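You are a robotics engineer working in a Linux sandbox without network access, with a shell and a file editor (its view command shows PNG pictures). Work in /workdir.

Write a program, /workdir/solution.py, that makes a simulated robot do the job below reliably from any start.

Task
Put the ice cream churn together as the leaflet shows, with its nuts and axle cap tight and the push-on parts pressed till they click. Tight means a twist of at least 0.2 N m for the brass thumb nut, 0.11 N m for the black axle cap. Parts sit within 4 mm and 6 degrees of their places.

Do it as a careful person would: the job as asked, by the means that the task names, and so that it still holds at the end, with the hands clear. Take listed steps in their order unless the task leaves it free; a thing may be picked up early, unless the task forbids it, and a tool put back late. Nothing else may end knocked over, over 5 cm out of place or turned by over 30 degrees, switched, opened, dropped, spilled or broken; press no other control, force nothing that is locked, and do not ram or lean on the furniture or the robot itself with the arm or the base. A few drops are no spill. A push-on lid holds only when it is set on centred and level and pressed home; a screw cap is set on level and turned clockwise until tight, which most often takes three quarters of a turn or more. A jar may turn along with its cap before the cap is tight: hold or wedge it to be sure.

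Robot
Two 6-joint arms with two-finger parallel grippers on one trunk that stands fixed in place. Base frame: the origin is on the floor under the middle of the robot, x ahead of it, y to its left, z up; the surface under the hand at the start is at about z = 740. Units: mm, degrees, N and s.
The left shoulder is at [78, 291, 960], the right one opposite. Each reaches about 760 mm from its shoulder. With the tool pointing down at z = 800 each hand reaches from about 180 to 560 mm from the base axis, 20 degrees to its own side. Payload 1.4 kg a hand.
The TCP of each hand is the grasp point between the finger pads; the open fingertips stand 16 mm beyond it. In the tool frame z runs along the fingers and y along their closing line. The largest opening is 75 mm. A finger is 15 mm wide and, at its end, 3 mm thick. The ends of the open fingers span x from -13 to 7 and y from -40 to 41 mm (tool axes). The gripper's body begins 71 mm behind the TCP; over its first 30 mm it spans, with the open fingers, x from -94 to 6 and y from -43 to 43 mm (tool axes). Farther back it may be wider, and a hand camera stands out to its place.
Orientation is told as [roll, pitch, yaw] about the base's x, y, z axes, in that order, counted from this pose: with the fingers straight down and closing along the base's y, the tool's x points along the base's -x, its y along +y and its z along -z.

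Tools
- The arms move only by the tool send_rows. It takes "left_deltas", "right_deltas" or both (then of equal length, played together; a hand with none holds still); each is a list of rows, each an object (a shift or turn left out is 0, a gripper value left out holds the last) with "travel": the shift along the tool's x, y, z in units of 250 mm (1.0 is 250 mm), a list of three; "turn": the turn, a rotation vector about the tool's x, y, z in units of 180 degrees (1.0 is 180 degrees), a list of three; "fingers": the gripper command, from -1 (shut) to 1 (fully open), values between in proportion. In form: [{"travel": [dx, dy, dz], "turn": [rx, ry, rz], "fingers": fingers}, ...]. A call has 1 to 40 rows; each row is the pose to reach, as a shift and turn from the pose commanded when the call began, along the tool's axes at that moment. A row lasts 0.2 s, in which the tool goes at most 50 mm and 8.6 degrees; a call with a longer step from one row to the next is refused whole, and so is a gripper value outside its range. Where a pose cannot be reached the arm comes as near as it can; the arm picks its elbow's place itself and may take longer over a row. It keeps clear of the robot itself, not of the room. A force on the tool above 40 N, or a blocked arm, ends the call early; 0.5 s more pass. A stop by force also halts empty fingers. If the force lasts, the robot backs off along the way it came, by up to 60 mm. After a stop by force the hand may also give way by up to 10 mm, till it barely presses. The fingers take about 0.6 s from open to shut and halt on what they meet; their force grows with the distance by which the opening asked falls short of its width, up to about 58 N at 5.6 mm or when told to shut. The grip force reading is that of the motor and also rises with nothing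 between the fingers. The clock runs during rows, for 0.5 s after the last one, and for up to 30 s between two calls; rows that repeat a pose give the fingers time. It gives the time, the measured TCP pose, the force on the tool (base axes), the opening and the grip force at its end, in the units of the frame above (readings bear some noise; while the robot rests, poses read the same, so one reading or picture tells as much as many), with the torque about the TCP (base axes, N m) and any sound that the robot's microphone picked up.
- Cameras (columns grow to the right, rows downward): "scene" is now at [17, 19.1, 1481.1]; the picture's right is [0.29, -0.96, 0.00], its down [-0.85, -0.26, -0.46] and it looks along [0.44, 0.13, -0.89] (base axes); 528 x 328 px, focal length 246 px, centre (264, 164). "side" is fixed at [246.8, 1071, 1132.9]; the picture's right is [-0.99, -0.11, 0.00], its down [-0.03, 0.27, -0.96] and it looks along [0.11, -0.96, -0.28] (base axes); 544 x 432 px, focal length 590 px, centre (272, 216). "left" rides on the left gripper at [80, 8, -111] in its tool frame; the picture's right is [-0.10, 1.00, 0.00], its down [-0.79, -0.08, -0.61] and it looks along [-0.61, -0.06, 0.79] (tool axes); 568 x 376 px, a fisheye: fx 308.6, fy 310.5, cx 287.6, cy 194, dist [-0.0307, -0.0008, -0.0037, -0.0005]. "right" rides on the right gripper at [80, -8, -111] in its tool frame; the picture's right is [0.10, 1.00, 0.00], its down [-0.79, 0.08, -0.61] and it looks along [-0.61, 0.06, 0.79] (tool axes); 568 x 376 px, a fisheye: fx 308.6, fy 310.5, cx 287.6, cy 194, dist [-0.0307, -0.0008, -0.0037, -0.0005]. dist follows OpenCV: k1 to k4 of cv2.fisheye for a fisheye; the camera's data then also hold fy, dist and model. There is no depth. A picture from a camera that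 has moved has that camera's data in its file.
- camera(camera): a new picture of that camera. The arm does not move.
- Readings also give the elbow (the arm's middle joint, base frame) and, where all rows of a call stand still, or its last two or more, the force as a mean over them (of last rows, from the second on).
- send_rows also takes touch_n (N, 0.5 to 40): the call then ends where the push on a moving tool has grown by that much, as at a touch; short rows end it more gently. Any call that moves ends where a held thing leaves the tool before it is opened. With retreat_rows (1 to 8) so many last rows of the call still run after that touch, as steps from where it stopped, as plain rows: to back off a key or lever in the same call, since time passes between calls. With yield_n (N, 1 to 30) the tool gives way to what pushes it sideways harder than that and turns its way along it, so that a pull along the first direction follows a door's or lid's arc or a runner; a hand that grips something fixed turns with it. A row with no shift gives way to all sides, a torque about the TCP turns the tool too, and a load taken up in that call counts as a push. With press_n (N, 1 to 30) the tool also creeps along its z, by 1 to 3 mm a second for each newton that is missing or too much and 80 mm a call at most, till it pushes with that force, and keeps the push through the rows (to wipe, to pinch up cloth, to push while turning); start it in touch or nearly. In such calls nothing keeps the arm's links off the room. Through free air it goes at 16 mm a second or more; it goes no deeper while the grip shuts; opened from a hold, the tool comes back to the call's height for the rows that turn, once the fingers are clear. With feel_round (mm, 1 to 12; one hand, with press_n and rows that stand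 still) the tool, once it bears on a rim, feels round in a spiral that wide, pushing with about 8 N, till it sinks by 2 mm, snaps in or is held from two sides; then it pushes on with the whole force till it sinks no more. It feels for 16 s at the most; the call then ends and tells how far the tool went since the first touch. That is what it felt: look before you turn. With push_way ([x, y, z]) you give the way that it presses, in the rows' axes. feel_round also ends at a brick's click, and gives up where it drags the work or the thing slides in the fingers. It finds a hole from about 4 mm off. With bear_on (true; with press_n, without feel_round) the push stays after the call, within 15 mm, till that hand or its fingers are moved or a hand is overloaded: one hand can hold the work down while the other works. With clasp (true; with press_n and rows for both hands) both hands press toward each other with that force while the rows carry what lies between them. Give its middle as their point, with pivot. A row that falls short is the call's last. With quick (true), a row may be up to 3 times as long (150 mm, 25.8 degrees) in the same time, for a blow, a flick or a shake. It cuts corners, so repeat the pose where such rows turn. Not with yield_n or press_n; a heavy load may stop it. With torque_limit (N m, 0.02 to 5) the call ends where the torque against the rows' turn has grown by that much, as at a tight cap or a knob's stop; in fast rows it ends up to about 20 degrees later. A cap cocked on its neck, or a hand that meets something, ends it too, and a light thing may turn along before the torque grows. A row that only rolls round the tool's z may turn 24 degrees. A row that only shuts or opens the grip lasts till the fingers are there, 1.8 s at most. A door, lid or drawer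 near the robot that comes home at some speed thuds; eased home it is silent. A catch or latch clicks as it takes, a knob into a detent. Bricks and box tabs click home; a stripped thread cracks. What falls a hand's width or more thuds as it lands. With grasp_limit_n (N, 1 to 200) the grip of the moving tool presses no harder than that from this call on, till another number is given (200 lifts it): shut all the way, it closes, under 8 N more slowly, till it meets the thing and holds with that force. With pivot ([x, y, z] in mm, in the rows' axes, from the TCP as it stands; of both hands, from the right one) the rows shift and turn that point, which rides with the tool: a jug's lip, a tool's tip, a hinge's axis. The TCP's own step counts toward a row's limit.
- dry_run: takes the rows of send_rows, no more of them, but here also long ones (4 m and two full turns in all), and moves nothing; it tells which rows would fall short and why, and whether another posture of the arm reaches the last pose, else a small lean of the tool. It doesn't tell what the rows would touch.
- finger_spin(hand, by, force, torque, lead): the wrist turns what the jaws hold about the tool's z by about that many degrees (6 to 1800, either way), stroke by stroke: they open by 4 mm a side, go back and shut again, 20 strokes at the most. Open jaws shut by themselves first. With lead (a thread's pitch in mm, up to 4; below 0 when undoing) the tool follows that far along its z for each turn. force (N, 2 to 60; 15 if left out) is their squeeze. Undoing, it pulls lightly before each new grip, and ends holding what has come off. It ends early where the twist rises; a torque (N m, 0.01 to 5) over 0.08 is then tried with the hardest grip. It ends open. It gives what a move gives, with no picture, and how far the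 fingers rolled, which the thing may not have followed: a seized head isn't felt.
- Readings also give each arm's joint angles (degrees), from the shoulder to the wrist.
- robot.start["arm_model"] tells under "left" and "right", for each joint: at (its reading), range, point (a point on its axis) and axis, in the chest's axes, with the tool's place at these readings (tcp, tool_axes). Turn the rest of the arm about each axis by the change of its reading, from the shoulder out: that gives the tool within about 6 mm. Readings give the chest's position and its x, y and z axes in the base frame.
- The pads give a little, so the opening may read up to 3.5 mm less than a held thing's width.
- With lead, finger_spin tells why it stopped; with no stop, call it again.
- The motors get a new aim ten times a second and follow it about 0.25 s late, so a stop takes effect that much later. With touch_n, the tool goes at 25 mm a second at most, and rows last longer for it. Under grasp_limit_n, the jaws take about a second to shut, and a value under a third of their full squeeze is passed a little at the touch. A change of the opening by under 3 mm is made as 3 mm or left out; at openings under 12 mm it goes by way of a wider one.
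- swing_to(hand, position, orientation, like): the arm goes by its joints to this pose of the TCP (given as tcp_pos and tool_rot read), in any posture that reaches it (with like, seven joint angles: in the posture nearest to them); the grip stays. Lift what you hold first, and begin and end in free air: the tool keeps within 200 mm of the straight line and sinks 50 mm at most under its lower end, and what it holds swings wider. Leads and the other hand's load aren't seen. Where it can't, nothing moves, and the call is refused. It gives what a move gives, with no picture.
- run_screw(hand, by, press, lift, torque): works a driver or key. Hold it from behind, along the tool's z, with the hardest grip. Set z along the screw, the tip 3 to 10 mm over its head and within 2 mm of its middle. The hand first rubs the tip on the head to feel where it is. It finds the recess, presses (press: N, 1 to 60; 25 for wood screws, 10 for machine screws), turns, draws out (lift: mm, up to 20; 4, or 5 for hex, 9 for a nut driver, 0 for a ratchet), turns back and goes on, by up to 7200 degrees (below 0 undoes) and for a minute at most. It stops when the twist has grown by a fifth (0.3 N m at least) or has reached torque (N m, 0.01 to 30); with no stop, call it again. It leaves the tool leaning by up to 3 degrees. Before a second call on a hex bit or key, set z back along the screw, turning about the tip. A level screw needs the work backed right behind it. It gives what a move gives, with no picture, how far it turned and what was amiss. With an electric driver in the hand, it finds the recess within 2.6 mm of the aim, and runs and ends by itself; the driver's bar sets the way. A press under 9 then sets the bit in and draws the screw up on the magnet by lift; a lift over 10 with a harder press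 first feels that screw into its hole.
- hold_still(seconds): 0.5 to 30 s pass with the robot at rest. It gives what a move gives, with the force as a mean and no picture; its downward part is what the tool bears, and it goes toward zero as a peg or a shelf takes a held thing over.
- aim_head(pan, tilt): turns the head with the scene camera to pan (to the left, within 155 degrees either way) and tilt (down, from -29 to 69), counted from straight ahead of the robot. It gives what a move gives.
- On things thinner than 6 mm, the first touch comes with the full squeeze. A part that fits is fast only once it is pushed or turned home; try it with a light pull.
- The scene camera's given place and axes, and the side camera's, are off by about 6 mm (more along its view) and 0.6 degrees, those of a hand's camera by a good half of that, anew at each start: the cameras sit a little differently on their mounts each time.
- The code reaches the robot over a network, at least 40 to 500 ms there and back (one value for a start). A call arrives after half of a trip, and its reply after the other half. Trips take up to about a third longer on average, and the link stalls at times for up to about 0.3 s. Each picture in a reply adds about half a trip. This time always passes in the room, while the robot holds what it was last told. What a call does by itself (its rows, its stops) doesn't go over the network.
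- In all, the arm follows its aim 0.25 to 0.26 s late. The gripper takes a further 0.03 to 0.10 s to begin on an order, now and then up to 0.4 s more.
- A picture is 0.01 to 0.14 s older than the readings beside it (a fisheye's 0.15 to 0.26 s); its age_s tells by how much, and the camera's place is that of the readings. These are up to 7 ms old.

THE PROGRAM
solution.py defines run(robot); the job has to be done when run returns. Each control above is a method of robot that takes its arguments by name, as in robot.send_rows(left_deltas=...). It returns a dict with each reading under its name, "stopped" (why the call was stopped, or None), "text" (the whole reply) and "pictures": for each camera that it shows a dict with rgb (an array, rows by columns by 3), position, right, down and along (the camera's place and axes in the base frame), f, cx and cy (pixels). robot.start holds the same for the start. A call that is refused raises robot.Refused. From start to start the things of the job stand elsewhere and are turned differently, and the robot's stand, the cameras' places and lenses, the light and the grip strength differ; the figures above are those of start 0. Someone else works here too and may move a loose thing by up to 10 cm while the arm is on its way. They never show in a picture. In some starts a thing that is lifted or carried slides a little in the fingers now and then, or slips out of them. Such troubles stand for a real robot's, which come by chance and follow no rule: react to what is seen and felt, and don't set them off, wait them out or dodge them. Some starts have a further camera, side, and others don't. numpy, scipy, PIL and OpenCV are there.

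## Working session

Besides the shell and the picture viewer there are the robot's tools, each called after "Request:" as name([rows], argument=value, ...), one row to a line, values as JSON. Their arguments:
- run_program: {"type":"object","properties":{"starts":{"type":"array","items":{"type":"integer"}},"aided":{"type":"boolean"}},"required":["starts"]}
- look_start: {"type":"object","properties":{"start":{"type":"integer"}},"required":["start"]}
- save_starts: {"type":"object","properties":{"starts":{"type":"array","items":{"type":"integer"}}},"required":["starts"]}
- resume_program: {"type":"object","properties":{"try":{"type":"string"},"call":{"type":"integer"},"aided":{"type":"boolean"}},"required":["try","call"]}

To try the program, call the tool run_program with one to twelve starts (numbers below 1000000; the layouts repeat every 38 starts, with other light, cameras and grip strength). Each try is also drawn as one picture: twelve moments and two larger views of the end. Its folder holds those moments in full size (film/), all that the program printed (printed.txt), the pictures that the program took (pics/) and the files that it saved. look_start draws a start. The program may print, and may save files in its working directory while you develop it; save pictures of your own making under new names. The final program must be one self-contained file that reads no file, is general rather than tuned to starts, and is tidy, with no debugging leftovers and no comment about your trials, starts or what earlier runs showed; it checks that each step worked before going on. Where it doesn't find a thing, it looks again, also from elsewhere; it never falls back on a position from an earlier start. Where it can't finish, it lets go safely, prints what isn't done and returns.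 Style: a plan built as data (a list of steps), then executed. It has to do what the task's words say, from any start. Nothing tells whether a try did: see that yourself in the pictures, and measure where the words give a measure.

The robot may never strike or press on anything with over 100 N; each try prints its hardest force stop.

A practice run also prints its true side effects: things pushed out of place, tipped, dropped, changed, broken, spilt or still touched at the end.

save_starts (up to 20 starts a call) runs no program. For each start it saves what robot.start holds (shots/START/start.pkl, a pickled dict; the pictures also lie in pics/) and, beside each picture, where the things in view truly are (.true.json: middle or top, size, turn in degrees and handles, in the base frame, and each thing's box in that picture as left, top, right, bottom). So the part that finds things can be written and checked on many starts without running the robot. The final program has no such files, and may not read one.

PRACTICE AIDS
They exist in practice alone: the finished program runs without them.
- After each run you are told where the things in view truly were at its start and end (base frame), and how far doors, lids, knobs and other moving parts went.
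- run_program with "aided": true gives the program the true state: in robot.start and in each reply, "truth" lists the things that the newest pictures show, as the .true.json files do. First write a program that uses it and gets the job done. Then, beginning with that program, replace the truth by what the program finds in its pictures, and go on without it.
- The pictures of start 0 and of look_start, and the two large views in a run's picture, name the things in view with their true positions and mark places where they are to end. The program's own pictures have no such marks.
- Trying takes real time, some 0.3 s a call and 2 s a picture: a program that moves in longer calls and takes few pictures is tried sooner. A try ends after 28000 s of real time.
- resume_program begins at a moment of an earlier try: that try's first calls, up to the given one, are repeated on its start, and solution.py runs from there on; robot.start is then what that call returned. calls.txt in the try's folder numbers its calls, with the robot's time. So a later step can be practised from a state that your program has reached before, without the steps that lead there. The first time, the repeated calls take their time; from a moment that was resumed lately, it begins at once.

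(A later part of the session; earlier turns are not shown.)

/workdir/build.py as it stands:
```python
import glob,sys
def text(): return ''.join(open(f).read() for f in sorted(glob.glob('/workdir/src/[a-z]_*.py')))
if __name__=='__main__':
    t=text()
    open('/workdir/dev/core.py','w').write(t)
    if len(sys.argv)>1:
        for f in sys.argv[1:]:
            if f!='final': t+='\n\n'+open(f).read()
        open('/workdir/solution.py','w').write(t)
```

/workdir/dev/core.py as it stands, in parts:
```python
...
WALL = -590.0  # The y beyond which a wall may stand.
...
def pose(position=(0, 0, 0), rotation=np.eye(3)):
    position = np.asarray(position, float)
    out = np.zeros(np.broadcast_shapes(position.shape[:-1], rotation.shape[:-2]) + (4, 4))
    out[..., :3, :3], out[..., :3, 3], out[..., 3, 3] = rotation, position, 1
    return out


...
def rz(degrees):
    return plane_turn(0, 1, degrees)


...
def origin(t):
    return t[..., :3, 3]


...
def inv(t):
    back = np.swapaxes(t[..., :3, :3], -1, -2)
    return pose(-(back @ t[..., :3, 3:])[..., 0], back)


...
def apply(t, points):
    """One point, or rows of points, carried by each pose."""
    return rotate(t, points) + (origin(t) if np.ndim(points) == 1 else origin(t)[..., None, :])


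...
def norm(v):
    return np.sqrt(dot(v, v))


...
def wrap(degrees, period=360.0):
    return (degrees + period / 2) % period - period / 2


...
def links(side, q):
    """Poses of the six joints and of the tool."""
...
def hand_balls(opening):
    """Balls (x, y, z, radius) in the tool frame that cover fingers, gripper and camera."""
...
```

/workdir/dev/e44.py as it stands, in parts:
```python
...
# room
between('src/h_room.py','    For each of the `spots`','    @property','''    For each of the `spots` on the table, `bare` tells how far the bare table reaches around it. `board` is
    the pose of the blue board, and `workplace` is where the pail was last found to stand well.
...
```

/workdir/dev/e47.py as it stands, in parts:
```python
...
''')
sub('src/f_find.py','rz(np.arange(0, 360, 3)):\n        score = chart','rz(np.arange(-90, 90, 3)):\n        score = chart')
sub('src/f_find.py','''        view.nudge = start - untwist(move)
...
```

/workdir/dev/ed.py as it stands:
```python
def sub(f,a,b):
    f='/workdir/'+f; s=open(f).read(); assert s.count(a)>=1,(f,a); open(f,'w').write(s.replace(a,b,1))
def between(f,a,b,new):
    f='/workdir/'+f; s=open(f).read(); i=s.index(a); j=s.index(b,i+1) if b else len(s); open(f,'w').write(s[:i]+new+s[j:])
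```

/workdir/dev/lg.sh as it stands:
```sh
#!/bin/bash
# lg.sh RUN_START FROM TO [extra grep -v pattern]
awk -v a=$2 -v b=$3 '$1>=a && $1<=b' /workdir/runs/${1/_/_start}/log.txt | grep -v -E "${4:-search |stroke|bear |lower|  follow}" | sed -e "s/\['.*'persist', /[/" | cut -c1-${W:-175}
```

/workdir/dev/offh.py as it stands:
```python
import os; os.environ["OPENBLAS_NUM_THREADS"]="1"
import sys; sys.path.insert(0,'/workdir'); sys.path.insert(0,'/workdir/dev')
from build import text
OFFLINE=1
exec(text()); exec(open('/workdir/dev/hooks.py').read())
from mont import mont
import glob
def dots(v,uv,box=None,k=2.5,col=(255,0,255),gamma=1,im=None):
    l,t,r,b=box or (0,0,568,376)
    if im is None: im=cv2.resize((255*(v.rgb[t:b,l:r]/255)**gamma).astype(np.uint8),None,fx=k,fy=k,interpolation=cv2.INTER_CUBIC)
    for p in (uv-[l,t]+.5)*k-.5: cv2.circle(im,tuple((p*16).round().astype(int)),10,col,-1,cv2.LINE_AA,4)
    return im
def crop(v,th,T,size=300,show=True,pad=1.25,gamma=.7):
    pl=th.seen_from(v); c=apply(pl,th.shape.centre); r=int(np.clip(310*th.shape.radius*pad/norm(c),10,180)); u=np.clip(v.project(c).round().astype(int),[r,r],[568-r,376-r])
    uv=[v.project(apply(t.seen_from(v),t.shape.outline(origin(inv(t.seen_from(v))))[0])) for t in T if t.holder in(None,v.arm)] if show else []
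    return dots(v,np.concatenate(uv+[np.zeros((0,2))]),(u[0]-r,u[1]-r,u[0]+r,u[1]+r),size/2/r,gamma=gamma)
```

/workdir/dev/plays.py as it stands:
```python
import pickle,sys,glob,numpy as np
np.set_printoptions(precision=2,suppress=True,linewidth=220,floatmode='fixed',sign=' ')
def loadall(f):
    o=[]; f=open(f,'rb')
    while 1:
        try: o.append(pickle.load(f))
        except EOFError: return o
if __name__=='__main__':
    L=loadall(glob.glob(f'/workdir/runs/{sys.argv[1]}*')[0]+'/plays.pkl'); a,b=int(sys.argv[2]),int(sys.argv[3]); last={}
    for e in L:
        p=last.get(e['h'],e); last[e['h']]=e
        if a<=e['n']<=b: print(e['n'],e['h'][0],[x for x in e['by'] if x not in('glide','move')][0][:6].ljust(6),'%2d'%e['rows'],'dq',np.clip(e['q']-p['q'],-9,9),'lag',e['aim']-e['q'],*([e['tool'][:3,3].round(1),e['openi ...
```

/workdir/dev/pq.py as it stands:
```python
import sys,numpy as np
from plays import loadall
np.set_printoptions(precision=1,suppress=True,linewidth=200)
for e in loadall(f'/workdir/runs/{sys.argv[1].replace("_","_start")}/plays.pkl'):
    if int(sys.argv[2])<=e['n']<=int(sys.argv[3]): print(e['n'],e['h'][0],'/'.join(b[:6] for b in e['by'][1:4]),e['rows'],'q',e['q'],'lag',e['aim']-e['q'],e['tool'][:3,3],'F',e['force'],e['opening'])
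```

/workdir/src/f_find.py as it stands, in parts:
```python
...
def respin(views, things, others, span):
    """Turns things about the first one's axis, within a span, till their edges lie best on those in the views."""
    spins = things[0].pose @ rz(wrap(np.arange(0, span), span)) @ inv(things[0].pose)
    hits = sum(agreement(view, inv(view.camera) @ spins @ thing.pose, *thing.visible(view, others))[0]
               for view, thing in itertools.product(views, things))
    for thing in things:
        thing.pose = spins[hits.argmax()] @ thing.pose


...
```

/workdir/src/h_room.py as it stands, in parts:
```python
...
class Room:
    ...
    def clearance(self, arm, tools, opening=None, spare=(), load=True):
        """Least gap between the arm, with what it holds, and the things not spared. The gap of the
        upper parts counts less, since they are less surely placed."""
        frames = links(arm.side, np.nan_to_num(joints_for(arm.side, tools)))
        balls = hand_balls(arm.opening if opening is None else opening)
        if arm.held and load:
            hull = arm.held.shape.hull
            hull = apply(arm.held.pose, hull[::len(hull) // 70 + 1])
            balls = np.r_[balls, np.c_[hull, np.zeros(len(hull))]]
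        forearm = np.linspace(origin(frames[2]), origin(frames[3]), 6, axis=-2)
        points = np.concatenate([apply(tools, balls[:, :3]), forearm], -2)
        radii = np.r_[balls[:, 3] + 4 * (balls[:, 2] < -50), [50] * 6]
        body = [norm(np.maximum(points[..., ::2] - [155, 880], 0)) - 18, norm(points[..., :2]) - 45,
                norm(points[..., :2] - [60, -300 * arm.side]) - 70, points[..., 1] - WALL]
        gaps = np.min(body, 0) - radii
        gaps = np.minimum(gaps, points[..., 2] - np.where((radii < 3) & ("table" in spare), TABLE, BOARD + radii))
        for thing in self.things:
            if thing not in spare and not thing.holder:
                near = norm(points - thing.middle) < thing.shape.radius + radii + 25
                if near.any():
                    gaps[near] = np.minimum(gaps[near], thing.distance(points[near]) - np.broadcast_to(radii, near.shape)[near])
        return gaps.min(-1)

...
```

```bash
cd /workdir/dev && python3 - <<'E'
from ed import *
sub('src/f_find.py','''    spins = things[0].pose @ rz(wrap(np.arange(0, span), span)) @ inv(things[0].pose)
''','''    pivot = origin(things[0].pose)
    spins = pose(pivot) @ rz(wrap(np.arange(0, span), span)) @ pose(-pivot)
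''')
E
grep -n "inv(" ../src/*.py | grep "\.pose = \|\.pose, .* = \|shift_churn" ; python3 pq.py 035_30 970 977; cat ../src/b_kin.py | sed -n 1,60p; grep -h "meet the robot" ../runs/03*/log.txt | cut -c1-200
```

```text
../src/k_handle.py:27:            room.shift_churn(inv(shift))
../src/k_handle.py:108:            thing.pose = mount @ move @ inv(mount) @ start
../src/k_handle.py:123:    thing.pose = pose(off) @ inv(grasp.tool)
../src/k_handle.py:230:    room.shift_churn(level(arm.tool @ inv(tool), TABLE) @ inv(level(pail.pose, TABLE)))
970 l relax/releas/g 2 q [ -4.1   8.6 120.3  47.1  49.9  87.8] lag [ 0.3 -0.4  0.4 -0.1 -0.1  0.2] [ 372.9  183.6  937.4] F [0.0, 1.1, 0.3] 22.1
971 l releas/g/run 2 q [ -4.1   8.6 120.3  47.1  49.9  87.8] lag [ 0.3 -0.4  0.4 -0.2 -0.1  0.2] [ 372.9  183.6  937.5] F [0.0, 1.5, 1.2] 34.0
972 l lead/rise/releas 8 q [ -3.7   5.1 112.5  58.6  49.9  88.6] lag [ 0.1 -1.1 -0.2  0.2 -0.5 -0.1] [ 372.4  181.4  986.4] F [-0.1, -0.8, -1.2] 34.0
973 l seek_o/inspec/g 2 q [ -3.7   4.9 112.5  58.5  49.7  88.7] lag [ 0.1 -0.9 -0.3  0.2 -0.4 -0.1] [ 372.4  181.2  987.1] F [0.5, 0.6, 0.1] 74.8
976 l lead/move/go 15 q [-11.4 -32.5 145.0  41.8  60.2  14.0] lag [-0.1  0.1  0.0  0.1 -0.1 -0.2] [ 255.6  243.1  928.1] F [0.9, 0.3, -0.2] 74.8
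977 l relax/releas/g 2 q [-11.2 -32.4 144.9  41.8  60.2  14.1] lag [ 0.0 -0.3  0.4 -0.1 -0.1  0.2] [ 255.7  243.4  928.2] F [0.8, 0.3, 0.8] 74.8


# ---------------------------------------------------------------- the arms' geometry

SIDES = {"left": 1, "right": -1}
JOINT_RANGE = np.array([[-100, 100], [-40, 118], [24, 160], [-88, 88], [2, 178], [-118, 118.0]])
WRIST_TO_TCP = np.array([44.0, 0.0, 166.3])


def links(side, q):
    """Poses of the six joints and of the tool."""
    q = np.moveaxis(np.asarray(q, float), -1, 0)
    steps = [at(60, 300 * side, 960) @ rz(-side * q[0]), at(20) @ ry(q[1]), at(z=264) @ ry(q[2]),
             at(-60, 0, 245) @ ry(q[3]), at(z=74) @ rx(-side * (q[4] - 90)), rz(-side * q[5]),
             pose(WRIST_TO_TCP)]
    return list(itertools.accumulate(steps, np.matmul))


def joints_for(side, tool):
    """Joint angles of a tool pose; NaN where it is too far away."""
    wrist = apply(tool, -WRIST_TO_TCP) - [60, 300 * side, 960]
    swing = heading(wrist)
    m = rz(-swing) @ tool
    pitch = np.arctan2(m[..., 0, 2], m[..., 2, 2]) % (2 * np.pi)
    out = norm(wrist[..., :2]) - 20 - 74 * np.sin(pitch)
    up = wrist[..., 2] - 74 * np.cos(pitch)
    forearm = np.hypot(60, 245)
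    cosine = (out ** 2 + up ** 2 - 264 ** 2 - forearm ** 2) / (2 * 264 * forearm)
    bend = np.arccos(np.where(abs(cosine) <= 1, cosine, np.nan))
    q2 = np.arctan2(out, up) - np.arctan2(forearm * np.sin(bend), 264 + forearm * np.cos(bend))
    q3 = bend + np.arctan2(60, 245)
    q5 = np.pi / 2 + side * np.arcsin(np.clip(m[..., 1, 2], -1, 1))
    q6 = -side * np.arctan2(m[..., 1, 0], m[..., 1, 1])
    return np.degrees(np.stack([np.radians(-side * swing), q2, q3, pitch - q2 - q3, q5, q6], -1))


def joint_margin(q):
    """Degrees to the nearest end of a joint's range; negative beyond it."""
    return np.nan_to_num(np.minimum(q - JOINT_RANGE[:, 0], JOINT_RANGE[:, 1] - q).min(-1), nan=-99.0)


def joint_axes(side, frames):
    return [sign * axis(f, i) for f, (sign, i)
            in zip(frames, [(-side, 2), (1, 1), (1, 1), (1, 1), (-side, 0), (-side, 2)])]


def joint_torques(side, frames, point, force, moment=np.zeros(3)):
    """What a force (N) at a point and a moment (N m) put on each joint."""
    return np.stack([dot(np.cross(point - origin(f), force) / 1000 + moment, a)
                     for f, a in zip(frames, joint_axes(side, frames))], -1)


def droop(side, q):
    """How far the links hang beyond what the motors read, by flex and play."""
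    f = links(side, q)
    masses = [(1.2, (origin(f[1]) + origin(f[2])) / 2), (1.0, (origin(f[2]) + origin(f[3])) / 2),
              (0.45, apply(f[3], 52 * UP)), (0.4, apply(f[4], 26 * UP)), (0.6, apply(f[5], 4 * X + 86 * UP))]
    load = sum(joint_torques(side, f, centre, -9.81 * mass * UP) * (np.arange(6) <= link)
               for link, (mass, centre) in enumerate(masses, 1))
    return load * [0, 0.035, 0, 0.3, 0.9, 0] + np.tanh(load / 0.03) * [0, 0, 0, 0.12, 0, 0]
 922  2901       said ["left hand out of reach, approached as far as the arm can: row 10 (row 10: the arm would meet the robot's body; short by 5.0 mm and 2.0 degrees)"]
 924  2904       said ["left hand out of reach, approached as far as the arm can: row 2 (row 2: the arm would meet the robot's body; short by 8.0 mm and 1.0 degrees)"]
 974  1777       said ["left hand out of reach, approached as far as the arm can: row 12 (row 12: the arm would meet the robot's body; short by 7.0 mm and 4.0 degrees)"]
```

```bash
cd /workdir/dev && grep -l "meet the robot" ../runs/03*/log.txt; cat pq.py; python3 - <<'E'
from fv import *
Q=[]
for d in glob.glob('/workdir/runs/03[45]*'):
    try: Q+=[p['q'] for p in loadall(d+'/plays.pkl')]
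    except Exception as e: print(d,e)
Q=np.array(Q); print(len(Q),np.percentile(Q[:,2],[50,99,99.9,100]))
B=hand_balls(75)
def gap(q):
    P=apply(links(1,q)[-1],B[:,:3]); 
    return (norm(np.stack([norm(P[...,:2]-[60,300]),np.maximum(P[...,2]-960,0)],-1))-B[:,3]).min(-1), (norm(np.maximum(P[..., ::2] - [155, 880], 0))-18-B[:,3]).min(-1)
g,h=gap(Q); o=np.argsort(g)[:25]
for i in o: print(Q[i].round(),g[i].round(),h[i].round())
E
```

```text
../runs/032_start24/log.txt
../runs/035_start30/log.txt
import sys,numpy as np
from plays import loadall
np.set_printoptions(precision=1,suppress=True,linewidth=200)
for e in loadall(f'/workdir/runs/{sys.argv[1].replace("_","_start")}/plays.pkl'):
    if int(sys.argv[2])<=e['n']<=int(sys.argv[3]): print(e['n'],e['h'][0],'/'.join(b[:6] for b in e['by'][1:4]),e['rows'],'q',e['q'],'lag',e['aim']-e['q'],e['tool'][:3,3],'F',e['force'],e['opening'])
18495 [ nan  nan  nan  nan]
[-11.00 -32.00 145.00  42.00  60.00  14.00] 63.0 70.0
[-11.00 -32.00 145.00  42.00  60.00  14.00] 63.0 70.0
[-11.00 -33.00 143.00  44.00  60.00  14.00] 66.0 74.0
[ 19.00 -35.00 139.00  41.00  70.00  11.00] 80.0 94.0
[-23.00 -14.00 144.00  30.00  99.00   2.00] 84.0 31.0
[ 42.00 -37.00 150.00  23.00  87.00 -11.00] 85.0 38.0
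[ 11.00 -30.00 152.00  30.00  82.00  32.00] 86.0 42.0
[  7.00  -4.00 138.00  39.00  57.00 -10.00] 88.0 39.0
[-15.00 -16.00 144.00  31.00  66.00 -17.00] 89.0 27.0
[-30.00  -1.00 136.00  42.00  88.00  10.00] 92.0 30.0
[  3.00   4.00 130.00  54.00  64.00 -25.00] 103.0 43.0
[ 41.00 -21.00 140.00  29.00  94.00   7.00] 105.0 55.0
[ -8.00 -25.00 144.00  31.00  70.00  29.00] 106.0 73.0
[ -9.00 -24.00 144.00  31.00  70.00  28.00] 106.0 74.0
[ 27.00  -7.00 128.00  50.00  72.00   6.00] 112.0 40.0
[ 24.00 -19.00 138.00  41.00  66.00 -35.00] 112.0 39.0
[ 45.00 -22.00 137.00  39.00 103.00  27.00] 112.0 67.0
[ -6.00  19.00 130.00  44.00  66.00 -27.00] 124.0 22.0
[ -3.00  15.00 148.00  26.00  88.00 106.00] 125.0 12.0
[ -3.00  14.00 148.00  26.00  88.00 106.00] 126.0 12.0
[ -3.00  14.00 148.00  26.00  88.00 106.00] 126.0 12.0
[ -3.00  15.00 147.00  26.00  88.00 106.00] 126.0 12.0
[ -3.00  -0.00 141.00  47.00  88.00 106.00] 126.0 16.0
[ -3.00  15.00 148.00  25.00  88.00 106.00] 126.0 13.0
[ 34.00 -22.00 131.00  37.00  85.00 -14.00] 127.0 97.0
```

```bash
cd /workdir/dev && python3 - <<'E'
from ed import *
sub('src/h_room.py','''                norm(points[..., :2] - [60, -300 * arm.side]) - 70, points[..., 1] - WALL]''','''                norm(points[..., :2] - arm.base * [1, -1]) - 70, norm(points - [*arm.base, 960]) - 65,
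                points[..., 1] - WALL]''')
E
cd .. && python3 build.py dev/hooks.py dev/main.py && rm -rf runs/02*/pics runs/03[0-3]*/pics; du -sh runs
```

```text
4.8G	runs
```

Request:
run_program(starts=[22,34,3,10,13,52,54,55,56,58,59,61], aided=true)

```text
start 22: the program ran to its end; ended at 2329 s after 1036 calls; force stops 0; side effects: none; picture: runs/036_start22/film.png
truly, at the start (base frame, mm): wooden churn pail middle [488.0, 20.0, 815.0], turned 19.0 degrees; cream can middle [692.0, 381.0, 790.0], turned -27.0 degrees; white dasher middle [510.0, 207.0, 817.0], turned -90.0 degrees; can lid middle [412.0, 267.0, 759.0], turned -90.0 degrees; green gear bridge middle [320.0, 266.0, 780.0], turned -90.0 degrees; large yellow gear middle [343.0, -316.0, 762.0], turned -96.0 degrees; brass thumb nut middle [345.0, -232.0, 755.0], turned -84.0 degrees; brass thumb nut middle [310.0, -175.0, 750.0], turned 117.0 degrees; small orange gear middle [503.0, -373.0, 753.0], turned 30.0 degrees; clear gear cover middle [433.0, -325.0, 757.0], turned -84.0 degrees; green crank middle [502.0, -240.0, 760.0], turned 6.0 degrees; black axle cap middle [508.0, -313.0, 756.0], turned 164.0 degrees; red crank grip middle [668.0, -163.0, 751.0], turned 1.0 degrees; blue gear board middle [452.0, -292.0, 745.0], turned -84.0 degrees; grey can board middle [420.0, 267.0, 747.0], turned -90.0 degrees
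truly, at the end (base frame, mm): wooden churn pail middle [382.0, 5.0, 815.0], turned 17.0 degrees; cream can middle [383.0, 5.0, 800.0], turned -125.0 degrees; white dasher middle [383.0, 3.0, 823.0], turned -103.0 degrees; can lid middle [383.0, 4.0, 855.0], turned -102.0 degrees; green gear bridge middle [381.0, 3.0, 895.0], turned 17.0 degrees; large yellow gear middle [416.0, 14.0, 896.0], turned -140.0 degrees; brass thumb nut middle [468.0, 31.0, 885.0], turned -149.0 degrees; brass thumb nut middle [296.0, -22.0, 885.0], turned -45.0 degrees; small orange gear middle [383.0, 3.0, 887.0], turned 60.0 degrees; clear gear cover middle [402.0, 10.0, 888.0], turned 17.0 degrees; green crank middle [424.0, -14.0, 910.0], turned 18.0 degrees; black axle cap middle [416.0, 14.0, 919.0], turned -168.0 degrees; red crank grip middle [434.0, -44.0, 927.0], turned -29.0 degrees; grey can board middle [420.0, 267.0, 747.0], turned -90.0 degrees; blue gear board middle [452.0, -291.0, 745.0], turned -84.0 degrees
The churn is put together.

start 34: the program ran to its end; ended at 1993 s after 1087 calls; force stops 0; side effects: none; picture: runs/036_start34/film.png
truly, at the start (base frame, mm): wooden churn pail middle [569.0, -9.0, 815.0], turned -116.0 degrees; cream can middle [637.0, 351.0, 798.0], turned -104.0 degrees; white dasher middle [614.0, 211.0, 818.0], turned -136.0 degrees; can lid middle [527.0, 316.0, 759.0], turned -104.0 degrees; green gear bridge middle [388.0, 289.0, 778.0], turned -94.0 degrees; large yellow gear middle [424.0, -231.0, 762.0], turned 32.0 degrees; brass thumb nut middle [343.0, -200.0, 755.0], turned 147.0 degrees; brass thumb nut middle [531.0, -382.0, 755.0], turned 97.0 degrees; small orange gear middle [385.0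, -385.0, 753.0], turned -63.0 degrees; clear gear cover middle [456.0, -326.0, 757.0], turned -83.0 degrees; green crank middle [363.0, -291.0, 760.0], turned 8.0 degrees; black axle cap middle [521.0, -334.0, 756.0], turned -83.0 degrees; red crank grip middle [734.0, -247.0, 751.0], turned -114.0 degrees; blue gear board middle [474.0, -292.0, 745.0], turned -83.0 degrees
truly, at the end (base frame, mm): wooden churn pail middle [381.0, -2.0, 815.0], turned -119.0 degrees; cream can middle [380.0, -1.0, 800.0], turned -136.0 degrees; white dasher middle [380.0, 0.0, 823.0], turned 180.0 degrees; can lid middle [380.0, 0.0, 855.0], turned -176.0 degrees; green gear bridge middle [381.0, -1.0, 895.0], turned 61.0 degrees; large yellow gear middle [398.0, 30.0, 896.0], turned 10.0 degrees; brass thumb nut middle [424.0, 77.0, 885.0], turned 92.0 degrees; brass thumb nut middle [338.0, -81.0, 885.0], turned 146.0 degrees; small orange gear middle [380.0, 0.0, 887.0], turned 147.0 degrees; clear gear cover middle [391.0, 18.0, 888.0], turned 61.0 degrees; green crank middle [424.0, 17.0, 910.0], turned 62.0 degrees; black axle cap middle [398.0, 30.0, 919.0], turned -20.0 degrees; red crank grip middle [452.0, 2.0, 927.0], turned -155.0 degrees; blue gear board middle [474.0, -292.0, 745.0], turned -83.0 degrees
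lid: the lid has moved
The churn is put together.

start 3: the program ran to its end; ended at 1950 s after 961 calls; force stops 0; side effects: none; picture: runs/036_start3/film.png
truly, at the start (base frame, mm): wooden churn pail middle [520.0, 18.0, 815.0], turned 21.0 degrees; cream can middle [522.0, 391.0, 798.0], turned -90.0 degrees; white dasher middle [683.0, 308.0, 809.0], turned 73.0 degrees; can lid middle [406.0, 285.0, 759.0], turned 93.0 degrees; green gear bridge middle [289.0, 232.0, 776.0], turned -81.0 degrees; large yellow gear middle [379.0, -186.0, 762.0], turned -33.0 degrees; brass thumb nut middle [285.0, -306.0, 750.0], turned -108.0 degrees; brass thumb nut middle [456.0, -176.0, 755.0], turned -76.0 degrees; small orange gear middle [324.0, -244.0, 753.0], turned 10.0 degrees; clear gear cover middle [423.0, -306.0, 757.0], turned -90.0 degrees; green crank middle [500.0, -261.0, 760.0], turned -12.0 degrees; black axle cap middle [504.0, -351.0, 756.0], turned -109.0 degrees; red crank grip middle [527.0, -139.0, 756.0], turned 61.0 degrees; blue gear board middle [445.0, -275.0, 745.0], turned -90.0 degrees; grey can board middle [432.0, 331.0, 747.0], turned -90.0 degrees
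truly, at the end (base frame, mm): wooden churn pail middle [395.0, -11.0, 815.0], turned 19.0 degrees; cream can middle [394.0, -11.0, 800.0], turned -150.0 degrees; white dasher middle [394.0, -11.0, 823.0], turned -16.0 degrees; can lid middle [394.0, -11.0, 855.0], turned -117.0 degrees; green gear bridge middle [395.0, -12.0, 895.0], turned -161.0 degrees; large yellow gear middle [360.0, -24.0, 896.0], turned -176.0 degrees; brass thumb nut middle [310.0, -41.0, 885.0], turned 165.0 degrees; brass thumb nut middle [480.0, 19.0, 885.0], turned -157.0 degrees; small orange gear middle [394.0, -11.0, 887.0], turned -17.0 degrees; clear gear cover middle [374.0, -19.0, 888.0], turned -161.0 degrees; green crank middle [352.0, 4.0, 910.0], turned -163.0 degrees; black axle cap middle [360.0, -24.0, 919.0], turned -104.0 degrees; red crank grip middle [343.0, 35.0, 927.0], turned 136.0 degrees; grey can board middle [432.0, 331.0, 747.0], turned -90.0 degrees; blue gear board middle [445.0, -275.0, 745.0], turned -90.0 degrees
The churn is put together.

start 10: the program ran to its end; ended at 2483 s after 1169 calls; force stops 0; side effects: none; picture: runs/036_start10/film.png
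truly, at the start (base frame, mm): wooden churn pail middle [484.0, 45.0, 815.0], turned -40.0 degrees; cream can middle [485.0, 445.0, 798.0], turned -90.0 degrees; white dasher middle [584.0, 442.0, 809.0], turned 92.0 degrees; can lid middle [329.0, 394.0, 759.0], turned 31.0 degrees; green gear bridge middle [264.0, 72.0, 765.0], turned 123.0 degrees; large yellow gear middle [386.0, -132.0, 762.0], turned 9.0 degrees; brass thumb nut middle [250.0, -94.0, 750.0], turned 99.0 degrees; brass thumb nut middle [295.0, -220.0, 755.0], turned -90.0 degrees; small orange gear middle [282.0, -318.0, 753.0], turned 19.0 degrees; clear gear cover middle [373.0, -256.0, 757.0], turned -90.0 degrees; green crank middle [450.0, -178.0, 760.0], turned 0.0 degrees; black axle cap middle [449.0, -262.0, 756.0], turned -45.0 degrees; red crank grip middle [584.0, -177.0, 752.0], turned -89.0 degrees; blue gear board middle [395.0, -225.0, 745.0], turned -90.0 degrees; grey can board middle [395.0, 385.0, 747.0], turned -90.0 degrees
truly, at the end (base frame, mm): wooden churn pail middle [455.0, 42.0, 815.0], turned 18.0 degrees; cream can middle [455.0, 42.0, 800.0], turned -160.0 degrees; white dasher middle [454.0, 41.0, 823.0], turned 33.0 degrees; can lid middle [455.0, 42.0, 855.0], turned 127.0 degrees; green gear bridge middle [454.0, 43.0, 895.0], turned -162.0 degrees; large yellow gear middle [419.0, 32.0, 896.0], turned -17.0 degrees; brass thumb nut middle [541.0, 69.0, 885.0], turned -92.0 degrees; brass thumb nut middle [369.0, 14.0, 885.0], turned 172.0 degrees; small orange gear middle [454.0, 41.0, 887.0], turned 8.0 degrees; clear gear cover middle [433.0, 36.0, 888.0], turned -162.0 degrees; green crank middle [411.0, 59.0, 910.0], turned -163.0 degrees;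 black axle cap middle [420.0, 32.0, 919.0], turned -30.0 degrees; red crank grip middle [401.0, 90.0, 927.0], turned 151.0 degrees; grey can board middle [395.0, 385.0, 747.0], turned -90.0 degrees; blue gear board middle [395.0, -225.0, 745.0], turned -90.0 degrees
lid: the left arm was stopped: stopped in row 6 (left hand): the held thing left the tool; the commanded pose is now the measured one
crank: the crank sits badly in the fingers
The churn is put together.

start 13: the program ran to its end; ended at 2106 s after 1077 calls; force stops 0; side effects: none; picture: runs/036_start13/film.png
truly, at the start (base frame, mm): wooden churn pail middle [497.0, 196.0, 815.0], turned 142.0 degrees; cream can middle [551.0, 578.0, 798.0], turned -84.0 degrees; white dasher middle [564.0, 459.0, 817.0], turned -84.0 degrees; can lid middle [460.0, 508.0, 759.0], turned -84.0 degrees; green gear bridge middle [317.0, 535.0, 776.0], turned 70.0 degrees; large yellow gear middle [424.0, -49.0, 762.0], turned -93.0 degrees; brass thumb nut middle [285.0, -100.0, 750.0], turned -45.0 degrees; brass thumb nut middle [346.0, -108.0, 755.0], turned -93.0 degrees; small orange gear middle [342.0, -31.0, 753.0], turned -48.0 degrees; clear gear cover middle [422.0, -148.0, 757.0], turned -93.0 degrees; green crank middle [503.0, -51.0, 760.0], turned 30.0 degrees; black axle cap middle [494.0, -193.0, 756.0], turned 50.0 degrees; red crank grip middle [543.0, -216.0, 760.0], turned 105.0 degrees; grey can board middle [468.0, 508.0, 747.0], turned -84.0 degrees; blue gear board middle [446.0, -118.0, 745.0], turned -93.0 degrees
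truly, at the end (base frame, mm): wooden churn pail middle [325.0, 95.0, 815.0], turned 77.0 degrees; cream can middle [324.0, 95.0, 800.0], turned 159.0 degrees; white dasher middle [324.0, 95.0, 823.0], turned -152.0 degrees; can lid middle [324.0, 95.0, 855.0], turned 45.0 degrees; green gear bridge middle [324.0, 94.0, 895.0], turned -103.0 degrees; large yellow gear middle [316.0, 59.0, 896.0], turned 120.0 degrees; brass thumb nut middle [305.0, 7.0, 885.0], turned 115.0 degrees; brass thumb nut middle [345.0, 182.0, 885.0], turned -74.0 degrees; small orange gear middle [324.0, 95.0, 887.0], turned 146.0 degrees; clear gear cover middle [319.0, 72.0, 888.0], turned -103.0 degrees; green crank middle [287.0, 64.0, 910.0], turned -101.0 degrees; black axle cap middle [315.0, 59.0, 919.0], turned 118.0 degrees; red crank grip middle [256.0, 70.0, 927.0], turned -30.0 degrees; grey can board middle [468.0, 508.0, 747.0], turned -84.0 degrees
The churn is put together.

start 52: the program ran to its end; ended at 1898 s after 1060 calls; force stops 0; side effects: none; picture: runs/036_start52/film.png
truly, at the start (base frame, mm): wooden churn pail middle [411.0, 243.0, 815.0], turned 21.0 degrees; cream can middle [568.0, 558.0, 798.0], turned -111.0 degrees; white dasher middle [533.0, 428.0, 817.0], turned 110.0 degrees; can lid middle [455.0, 537.0, 759.0], turned -111.0 degrees; green gear bridge middle [369.0, 570.0, 780.0], turned -111.0 degrees; large yellow gear middle [415.0, -37.0, 762.0], turned -77.0 degrees; brass thumb nut middle [341.0, -4.0, 755.0], turned 29.0 degrees; brass thumb nut middle [327.0, -130.0, 755.0], turned -116.0 degrees; small orange gear middle [483.0, -192.0, 753.0], turned -145.0 degrees; clear gear cover middle [408.0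, -131.0, 757.0], turned -83.0 degrees; green crank middle [475.0, -45.0, 760.0], turned 7.0 degrees; black axle cap middle [473.0, -117.0, 756.0], turned -92.0 degrees; red crank grip middle [628.0, -4.0, 752.0], turned 23.0 degrees; grey can board middle [462.0, 535.0, 747.0], turned -111.0 degrees; blue gear board middle [426.0, -98.0, 745.0], turned -83.0 degrees
truly, at the end (base frame, mm): wooden churn pail middle [492.0, 172.0, 814.0], turned -98.0 degrees; cream can middle [506.0, 170.0, 811.0], turned -94.0 degrees; white dasher middle [482.0, 173.0, 813.0], turned -131.0 degrees; can lid middle [450.0, 177.0, 814.0], turned -95.0 degrees; green gear bridge middle [413.0, 183.0, 820.0], turned -98.0 degrees; large yellow gear middle [407.0, 149.0, 812.0], turned -98.0 degrees; brass thumb nut middle [409.0, 94.0, 801.0], turned -96.0 degrees; brass thumb nut middle [435.0, 269.0, 836.0], turned -98.0 degrees; small orange gear middle [418.0, 181.0, 818.0], turned 83.0 degrees; clear gear cover middle [417.0, 161.0, 815.0], turned -98.0 degrees; green crank middle [390.0, 150.0, 785.0], turned -98.0 degrees; black axle cap middle [341.0, -41.0, 756.0], turned -90.0 degrees; red crank grip middle [628.0, -4.0, 752.0], turned 23.0 degrees; grey can board middle [462.0, 534.0, 747.0], turned -111.0 degrees
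bridge: the left arm was stopped: stopped in row 17 (left hand): the held thing left the tool; the commanded pose is now the measured one
cap: the churn is not where it was
cap: the pail is nowhere to be seen
cap: the pail is nowhere to be seen
cap: the pail is nowhere to be seen
cap: the pail is nowhere to be seen
cap: the pail is nowhere to be seen
Stopped: the cap could not be fitted. Not done: cap, grip.

start 54: the program ran to its end; ended at 2005 s after 1011 calls; force stops 0; side effects: none; picture: runs/036_start54/film.png
truly, at the start (base frame, mm): wooden churn pail middle [516.0, 54.0, 815.0], turned 175.0 degrees; cream can middle [607.0, 399.0, 798.0], turned -100.0 degrees; white dasher middle [587.0, 281.0, 817.0], turned -100.0 degrees; can lid middle [500.0, 356.0, 759.0], turned -100.0 degrees; green gear bridge middle [410.0, 372.0, 780.0], turned -100.0 degrees; large yellow gear middle [462.0, -217.0, 762.0], turned -84.0 degrees; brass thumb nut middle [379.0, -256.0, 755.0], turned 149.0 degrees; brass thumb nut middle [514.0, -387.0, 755.0], turned -167.0 degrees; small orange gear middle [401.0, -357.0, 753.0], turned -84.0 degrees; clear gear cover middle [475.0, -315.0, 757.0], turned -84.0 degrees; green crank middle [540.0, -207.0, 760.0], turned 147.0 degrees; black axle cap middle [543.0, -280.0, 756.0], turned -142.0 degrees; red crank grip middle [592.0, -338.0, 760.0], turned 28.0 degrees; blue gear board middle [494.0, -282.0, 745.0], turned -84.0 degrees; grey can board middle [508.0, 355.0, 747.0], turned -100.0 degrees
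truly, at the end (base frame, mm): wooden churn pail middle [410.0, 28.0, 815.0], turned -170.0 degrees; cream can middle [409.0, 30.0, 800.0], turned -172.0 degrees; white dasher middle [410.0, 31.0, 823.0], turned -125.0 degrees; can lid middle [409.0, 31.0, 855.0], turned -84.0 degrees; green gear bridge middle [409.0, 29.0, 895.0], turned -170.0 degrees; large yellow gear middle [373.0, 23.0, 896.0], turned -49.0 degrees; brass thumb nut middle [321.0, 13.0, 885.0], turned 8.0 degrees; brass thumb nut middle [498.0, 44.0, 885.0], turned 165.0 degrees; small orange gear middle [410.0, 31.0, 887.0], turned -54.0 degrees; clear gear cover middle [387.0, 26.0, 888.0], turned -170.0 degrees; green crank middle [367.0, 52.0, 910.0], turned -168.0 degrees; black axle cap middle [373.0, 23.0, 919.0], turned 126.0 degrees; red crank grip middle [361.0, 83.0, 927.0], turned 151.0 degrees; grey can board middle [508.0, 355.0, 747.0], turned -100.0 degrees; blue gear board middle [494.0, -281.0, 745.0], turned -84.0 degrees
The churn is put together.

start 55: the program ran to its end; ended at 1943 s after 999 calls; force stops 0; side effects: none; picture: runs/036_start55/film.png
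truly, at the start (base frame, mm): wooden churn pail middle [500.0, 61.0, 815.0], turned -142.0 degrees; cream can middle [619.0, 439.0, 798.0], turned -91.0 degrees; white dasher middle [618.0, 319.0, 817.0], turned -91.0 degrees; can lid middle [520.0, 381.0, 759.0], turned -91.0 degrees; green gear bridge middle [394.0, 455.0, 778.0], turned -111.0 degrees; large yellow gear middle [452.0, -150.0, 762.0], turned -91.0 degrees; brass thumb nut middle [385.0, -154.0, 755.0], turned 180.0 degrees; brass thumb nut middle [368.0, -254.0, 755.0], turned 154.0 degrees; small orange gear middle [378.0, -300.0, 753.0], turned -150.0 degrees; clear gear cover middle [454.0, -249.0, 757.0], turned -91.0 degrees; green crank middle [532.0, -173.0, 760.0], turned -1.0 degrees; black axle cap middle [510.0, -302.0, 756.0], turned 92.0 degrees; red crank grip middle [594.0, -301.0, 760.0], turned -36.0 degrees; blue gear board middle [476.0, -218.0, 745.0], turned -91.0 degrees
truly, at the end (base frame, mm): wooden churn pail middle [371.0, 24.0, 815.0], turned -144.0 degrees; cream can middle [371.0, 24.0, 800.0], turned -164.0 degrees; white dasher middle [371.0, 23.0, 823.0], turned -127.0 degrees; can lid middle [371.0, 24.0, 855.0], turned -174.0 degrees; green gear bridge middle [371.0, 24.0, 895.0], turned 35.0 degrees; large yellow gear middle [401.0, 45.0, 896.0], turned -82.0 degrees; brass thumb nut middle [444.0, 76.0, 885.0], turned 57.0 degrees; brass thumb nut middle [298.0, -29.0, 885.0], turned 72.0 degrees; small orange gear middle [371.0, 23.0, 887.0], turned -138.0 degrees; clear gear cover middle [389.0, 37.0, 888.0], turned 35.0 degrees; green crank middle [418.0, 21.0, 910.0], turned 35.0 degrees; black axle cap middle [401.0, 45.0, 919.0], turned -71.0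 degrees; red crank grip middle [436.0, -5.0, 927.0], turned -56.0 degrees; grey can board middle [528.0, 380.0, 747.0], turned -91.0 degrees; blue gear board middle [476.0, -218.0, 745.0], turned -91.0 degrees
The churn is put together.

start 56: the program ran to its end; ended at 2570 s after 1241 calls; force stops 0; side effects: none; picture: runs/036_start56/film.png
truly, at the start (base frame, mm): wooden churn pail middle [583.0, 34.0, 815.0], turned 173.0 degrees; cream can middle [598.0, 409.0, 798.0], turned -106.0 degrees; white dasher middle [673.0, 251.0, 809.0], turned 171.0 degrees; can lid middle [532.0, 292.0, 759.0], turned 138.0 degrees; green gear bridge middle [437.0, 414.0, 778.0], turned -104.0 degrees; large yellow gear middle [529.0, -234.0, 762.0], turned -89.0 degrees; brass thumb nut middle [337.0, -236.0, 755.0], turned -98.0 degrees; brass thumb nut middle [424.0, -164.0, 755.0], turned -27.0 degrees; small orange gear middle [356.0, -154.0, 753.0], turned 117.0 degrees; clear gear cover middle [447.0, -259.0, 757.0], turned -96.0 degrees; green crank middle [538.0, -166.0, 760.0], turned -106.0 degrees; black axle cap middle [363.0, -306.0, 756.0], turned 46.0 degrees; red crank grip middle [602.0, -274.0, 761.0], turned -152.0 degrees; grey can board middle [495.0, 376.0, 747.0], turned -106.0 degrees; blue gear board middle [473.0, -230.0, 745.0], turned -96.0 degrees
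truly, at the end (base frame, mm): wooden churn pail middle [404.0, 3.0, 815.0], turned 170.0 degrees; cream can middle [403.0, 4.0, 800.0], turned -118.0 degrees; white dasher middle [402.0, 4.0, 823.0], turned 139.0 degrees; can lid middle [403.0, 4.0, 855.0], turned 90.0 degrees; green gear bridge middle [403.0, 3.0, 895.0], turned 170.0 degrees; large yellow gear middle [368.0, 9.0, 896.0], turned -43.0 degrees; brass thumb nut middle [493.0, -13.0, 885.0], turned -121.0 degrees; brass thumb nut middle [315.0, 19.0, 885.0], turned -175.0 degrees; small orange gear middle [402.0, 4.0, 887.0], turned 109.0 degrees; clear gear cover middle [381.0, 6.0, 888.0], turned 170.0 degrees; green crank middle [372.0, 37.0, 910.0], turned 171.0 degrees; black axle cap middle [368.0, 9.0, 919.0], turned 141.0 degrees; red crank grip middle [377.0, 69.0, 927.0], turned -180.0 degrees; grey can board middle [495.0, 376.0, 747.0], turned -106.0 degrees; blue gear board middle [473.0, -230.0, 745.0], turned -96.0 degrees
can: the left arm was stopped: stopped in row 5 (left hand): the held thing left the tool; the commanded pose is now the measured one
The churn is put together.

start 58: the program ran to its end; ended at 1858 s after 1005 calls; force stops 0; side effects: none; picture: runs/036_start58/film.png
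truly, at the start (base frame, mm): wooden churn pail middle [452.0, 120.0, 815.0], turned -134.0 degrees; cream can middle [581.0, 516.0, 798.0], turned -87.0 degrees; white dasher middle [588.0, 396.0, 817.0], turned -87.0 degrees; can lid middle [486.0, 450.0, 759.0], turned -87.0 degrees; green gear bridge middle [356.0, 375.0, 776.0], turned -73.0 degrees; large yellow gear middle [386.0, -163.0, 762.0], turned -65.0 degrees; brass thumb nut middle [332.0, -179.0, 755.0], turned -76.0 degrees; brass thumb nut middle [314.0, -242.0, 755.0], turned -1.0 degrees; small orange gear middle [372.0, -263.0, 753.0], turned -75.0 degrees; clear gear cover middle [432.0, -259.0, 757.0], turned -76.0 degrees; green crank middle [488.0, -165.0, 760.0], turned 14.0 degrees; black axle cap middle [498.0, -267.0, 756.0], turned 173.0 degrees; red crank grip middle [545.0, -122.0, 760.0], turned 59.0 degrees; blue gear board middle [446.0, -223.0, 745.0], turned -76.0 degrees; grey can board middle [494.0, 451.0, 747.0], turned -87.0 degrees
truly, at the end (base frame, mm): wooden churn pail middle [374.0, 37.0, 815.0], turned -134.0 degrees; cream can middle [373.0, 38.0, 800.0], turned -175.0 degrees; white dasher middle [373.0, 37.0, 823.0], turned -136.0 degrees; can lid middle [373.0, 37.0, 855.0], turned -164.0 degrees; green gear bridge middle [375.0, 36.0, 895.0], turned -134.0 degrees; large yellow gear middle [350.0, 10.0, 896.0], turned -69.0 degrees; brass thumb nut middle [312.0, -27.0, 885.0], turned -178.0 degrees; brass thumb nut middle [437.0, 102.0, 885.0], turned 156.0 degrees; small orange gear middle [373.0, 37.0, 887.0], turned -150.0 degrees; clear gear cover middle [359.0, 20.0, 888.0], turned -134.0 degrees; green crank middle [329.0, 31.0, 910.0], turned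 -135.0 degrees; black axle cap middle [349.0, 10.0, 919.0], turned 22.0 degrees; red crank grip middle [306.0, 53.0, 927.0], turned 160.0 degrees; grey can board middle [495.0, 451.0, 747.0], turned -87.0 degrees; blue gear board middle [446.0, -223.0, 745.0], turned -76.0 degrees
The churn is put together.

start 59: the program ran to its end; ended at 1976 s after 1070 calls; force stops 0; side effects: none; picture: runs/036_start59/film.png
truly, at the start (base frame, mm): wooden churn pail middle [496.0, 134.0, 815.0], turned -137.0 degrees; cream can middle [657.0, 380.0, 790.0], turned 19.0 degrees; white dasher middle [518.0, 390.0, 817.0], turned -84.0 degrees; can lid middle [414.0, 439.0, 759.0], turned -84.0 degrees; green gear bridge middle [355.0, 323.0, 776.0], turned 172.0 degrees; large yellow gear middle [406.0, -89.0, 762.0], turned -89.0 degrees; brass thumb nut middle [305.0, -106.0, 755.0], turned -110.0 degrees; brass thumb nut middle [444.0, -263.0, 755.0], turned 145.0 degrees; small orange gear middle [335.0, -224.0, 753.0], turned -89.0 degrees; clear gear cover middle [412.0, -188.0, 757.0], turned -89.0 degrees; green crank middle [487.0, -108.0, 760.0], turned 1.0 degrees; black axle cap middle [489.0, -215.0, 756.0], turned -89.0 degrees; red crank grip middle [652.0, -103.0, 751.0], turned -80.0 degrees; blue gear board middle [433.0, -156.0, 745.0], turned -89.0 degrees; grey can board middle [422.0, 440.0, 747.0], turned -84.0 degrees
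truly, at the end (base frame, mm): wooden churn pail middle [343.0, 72.0, 815.0], turned -140.0 degrees; cream can middle [342.0, 73.0, 800.0], turned -81.0 degrees; white dasher middle [342.0, 72.0, 823.0], turned -137.0 degrees; can lid middle [342.0, 72.0, 855.0], turned -165.0 degrees; green gear bridge middle [344.0, 71.0, 895.0], turned 40.0 degrees; large yellow gear middle [371.0, 94.0, 896.0], turned 148.0 degrees; brass thumb nut middle [274.0, 14.0, 885.0], turned -59.0 degrees; brass thumb nut middle [412.0, 130.0, 885.0], turned 119.0 degrees; small orange gear middle [342.0, 72.0, 887.0], turned -97.0 degrees; clear gear cover middle [361.0, 85.0, 888.0], turned 40.0 degrees; green crank middle [389.0, 71.0, 910.0], turned 38.0 degrees; black axle cap middle [371.0, 94.0, 919.0], turned -69.0 degrees; red crank grip middle [409.0, 46.0, 927.0], turned -104.0 degrees; grey can board middle [422.0, 440.0, 747.0], turned -84.0 degrees
The churn is put together.

start 61: the program ran to its end; ended at 1978 s after 1025 calls; force stops 0; side effects: none; picture: runs/036_start61/film.png
truly, at the start (base frame, mm): wooden churn pail middle [575.0, 65.0, 815.0], turned 38.0 degrees; cream can middle [561.0, 449.0, 798.0], turned -93.0 degrees; white dasher middle [567.0, 342.0, 817.0], turned 118.0 degrees; can lid middle [460.0, 393.0, 759.0], turned -93.0 degrees; green gear bridge middle [369.0, 488.0, 778.0], turned 92.0 degrees; large yellow gear middle [479.0, -167.0, 762.0], turned -95.0 degrees; brass thumb nut middle [382.0, -153.0, 755.0], turned -110.0 degrees; brass thumb nut middle [418.0, -99.0, 750.0], turned 124.0 degrees; small orange gear middle [380.0, -272.0, 753.0], turned -68.0 degrees; clear gear cover middle [473.0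, -266.0, 757.0], turned -95.0 degrees; green crank middle [557.0, -196.0, 760.0], turned -5.0 degrees; black axle cap middle [398.0, -317.0, 756.0], turned -179.0 degrees; red crank grip middle [608.0, -285.0, 760.0], turned -137.0 degrees; grey can board middle [468.0, 393.0, 747.0], turned -93.0 degrees; blue gear board middle [498.0, -237.0, 745.0], turned -95.0 degrees
truly, at the end (base frame, mm): wooden churn pail middle [381.0, 56.0, 815.0], turned 37.0 degrees; cream can middle [381.0, 56.0, 800.0], turned -106.0 degrees; white dasher middle [380.0, 56.0, 823.0], turned 98.0 degrees; can lid middle [380.0, 57.0, 855.0], turned -163.0 degrees; green gear bridge middle [379.0, 56.0, 895.0], turned -143.0 degrees; large yellow gear middle [350.0, 35.0, 896.0], turned 84.0 degrees; brass thumb nut middle [452.0, 110.0, 885.0], turned -47.0 degrees; brass thumb nut middle [309.0, 2.0, 885.0], turned -21.0 degrees; small orange gear middle [380.0, 56.0, 887.0], turned 166.0 degrees; clear gear cover middle [361.0, 43.0, 888.0], turned -143.0 degrees; green crank middle [330.0, 56.0, 910.0], turned -137.0 degrees; black axle cap middle [350.0, 35.0, 919.0], turned 38.0 degrees; red crank grip middle [309.0, 79.0, 927.0], turned 6.0 degrees; grey can board middle [468.0, 393.0, 747.0], turned -93.0 degrees
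The churn is put together.
```

```bash
cd /workdir && grep -n "==\|trouble" runs/036_start52/log.txt | cut -c1-150 | tail -14; N=$(grep "== 9 crank" runs/036_start52/log.txt | awk '{print $1}' | head -1); dev/lg.sh 036_52 $N $((N+130)) "search" | head -60
```

```text
224: 774  1351 == fit large gear cpu 66
236: 804  1401 == 8 cover cpu 69
244: 822  1434 == fit cover cpu 70
255: 849  1485 == 9 crank cpu 72
262: 863  1510 == fit crank cpu 73
274: 888  1552 == 10 cap cpu 75
281: 904  1584 == fit cap cpu 76
290: 946  1693 !! trouble the churn is not where it was ['carry_out', 'run', 'entries', 'poke', 'align']
295: 977  1755 !! trouble the pail is nowhere to be seen ['<module>', 'run', 'run', 'persist', 'recover', 'inspect_churn']
298: 997  1788 !! trouble the pail is nowhere to be seen ['<module>', 'run', 'run', 'persist', 'recover', 'inspect_churn']
301:1017  1819 !! trouble the pail is nowhere to be seen ['<module>', 'run', 'run', 'persist', 'recover', 'inspect_churn']
304:1037  1853 !! trouble the pail is nowhere to be seen ['<module>', 'run', 'run', 'persist', 'recover', 'inspect_churn']
307:1057  1888 !! trouble the pail is nowhere to be seen ['<module>', 'run', 'run', 'persist', 'recover', 'inspect_churn']
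308:1057  1888 !! trouble the cap could not be fitted ['_run_module_as_main', '_run_code', '<module>', 'run', 'run', 'persist']
 849  1485  churn 0.41 pail (325.6 189.2 815.4 y59 t0.1 m0.52) T(328 191 815 y59 t0) cover (336.0 207.9 888.7 y58 t0.4 m0.57) T(338 209 888 y58 t0)
 849  1485 == 9 crank cpu 72
 849  1485  plan left cost 2.8 hold (0, 0, 7.6) tilt 15 direct
 855  1497  inspect crank (472.2 -45.4 761.2 y-83 t0.2 m0.49) T(475 -45 760 y7 t0)
 855  1497  plan left cost 2.8 hold (0, 0, 7.6) tilt 15 direct
 861  1508  hold crank (472.1 -45.5 761.2 y-83 t0.3 m0.50) T(474 -45 761 y8 t0) lock 0.49 off [-0.04  0.04 -0.35] 26.8
 863  1510  picked [-0.3 -0.1 -0.   0.4 -0.8  1. ] far -1.0 m 0.42
 863  1510 == fit crank cpu 73
 865  1514  approach crank (365.3 203.0 944.7 y-41 t1.0 m0.53) T(368 205 943 y50 t1) drift [-0.3 -0.4  0.3  0.2 -0.1  0.1] q [ 14.   1. 110.  55.  89.   3.]
 866  1516   lower 9.0 [3.  1.  8.6 0.5]
 872  1526   poke aim [-0. -0.  0.] got [-0.3  0.9 -8.1  0.5] tilt 1.7 m 0.55/0.46 T(366 203 913 y50 t2)
 873  1528    bear 4 [343.  219.9 900.7] [0.1, 0.3, 4.2] 26.8
 874  1529    bear 7 [342.6 219.9 900.2] [-0.3, -0.7, 8.8] 26.8
 875  1530    bear 10 [342.4 220.  899.8] [0.4, -0.5, 11.1] 26.8
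 876  1532    bear 13 [342.5 220.3 899.2] [0.7, 0.0, 13.1] 26.8
 877  1533       said ['heard: snap']
 877  1533    bear 16 [342.5 220.  898.4] [-0.3, 0.5, 17.1] 26.8
 877  1533  release crank (364.4 201.1 908.6 y-41 t2.2 m0.55) T(367 203 910 y50 t2)
 888  1552  churn 0.42 pail (325.9 189.5 815.4 y59 t0.1 m0.51) T(328 191 815 y59 t0) crank (365.5 201.0 911.3 y-40 t1.5 m0.55) T(368 202 910 y50 t2)
 888  1552 == 10 cap cpu 75
 888  1552  plan left cost 3.3 hold (0, 0, 8) tilt 20 direct
 894  1564  inspect cap (470.0 -118.1 757.2 y-3 t0.6 m0.69) T(473 -117 756 y-92 t0)
 894  1564  plan left cost 3.8 hold (0, 0, 8) tilt 25 direct
 902  1582  hold cap (470.1 -118.2 757.3 y-3 t0.6 m0.72) T(474 -116 756 y-92 t1) lock 0.66 off [ 0.   -0.12  0.59] 22.3
 904  1584  picked [-0.   0.1  0.6 -0.1 -0.3  0.1] far -0.3 m 0.63
 904  1584 == fit cap cpu 76
 906  1588  approach cap (345.0 219.6 936.5 y73 t0.6 m0.63) T(347 221 935 y-16 t2) drift [-0.6 -0.2  0.8  0.1  0.1 -0. ] q [ 19.  -3. 115.  52. 105.  44.]
 907  1590   lower 9.0 [ 2.5 -2.1 11.   0.2]
 915  1606   poke aim [3.  5.2 0. ] got [ 2.6  4.8  0.4 -0.5] tilt 1.0 m 0.45/0.39 T(342 226 928 y-16 t1)
 923  1619     follow [ 12.7   0.2 -17.1  -0.6  -5.2   0.5] m 0.34
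 923  1619   poke aim [0.1 0.1 0. ] got [-15.    8.6   5.7   0.1] tilt 4.9 m 0.34/0.39 T(346 221 923 y-16 t0)
 935  1656     follow [ 0.   0.1 -0.8 -0.4 -0.3  0.4] m 0.39
 935  1656   poke aim [-0.5  0.1  0. ] got [-14.3   9.2   8.8  -1.6] tilt 2.9 m 0.39/0.48 T(346 221 923 y-17 t0)
 946  1693     follow [ 0.3  0.1 -0.9  0.3  0.7 -0.2] m 0.37
 946  1693 !! trouble the churn is not where it was ['carry_out', 'run', 'entries', 'poke', 'align']
 946  1693  recover
 950  1703     follow [-11.8  -0.5  19.6  -0.4   3.8   0.4] m 0.52
 952  1708    bear 1.5 [337.6 -40.5 748.7] [-1.1, -0.2, 6.7] 22.5
 952  1708  release cap (337.3 -40.3 756.4 y1 t2.3 m0.52) T(340 -39 756 y-90 t3)
 977  1755 !! trouble the pail is nowhere to be seen ['recover', 'inspect_churn']
 977  1755  recover
 977  1755  release None
```

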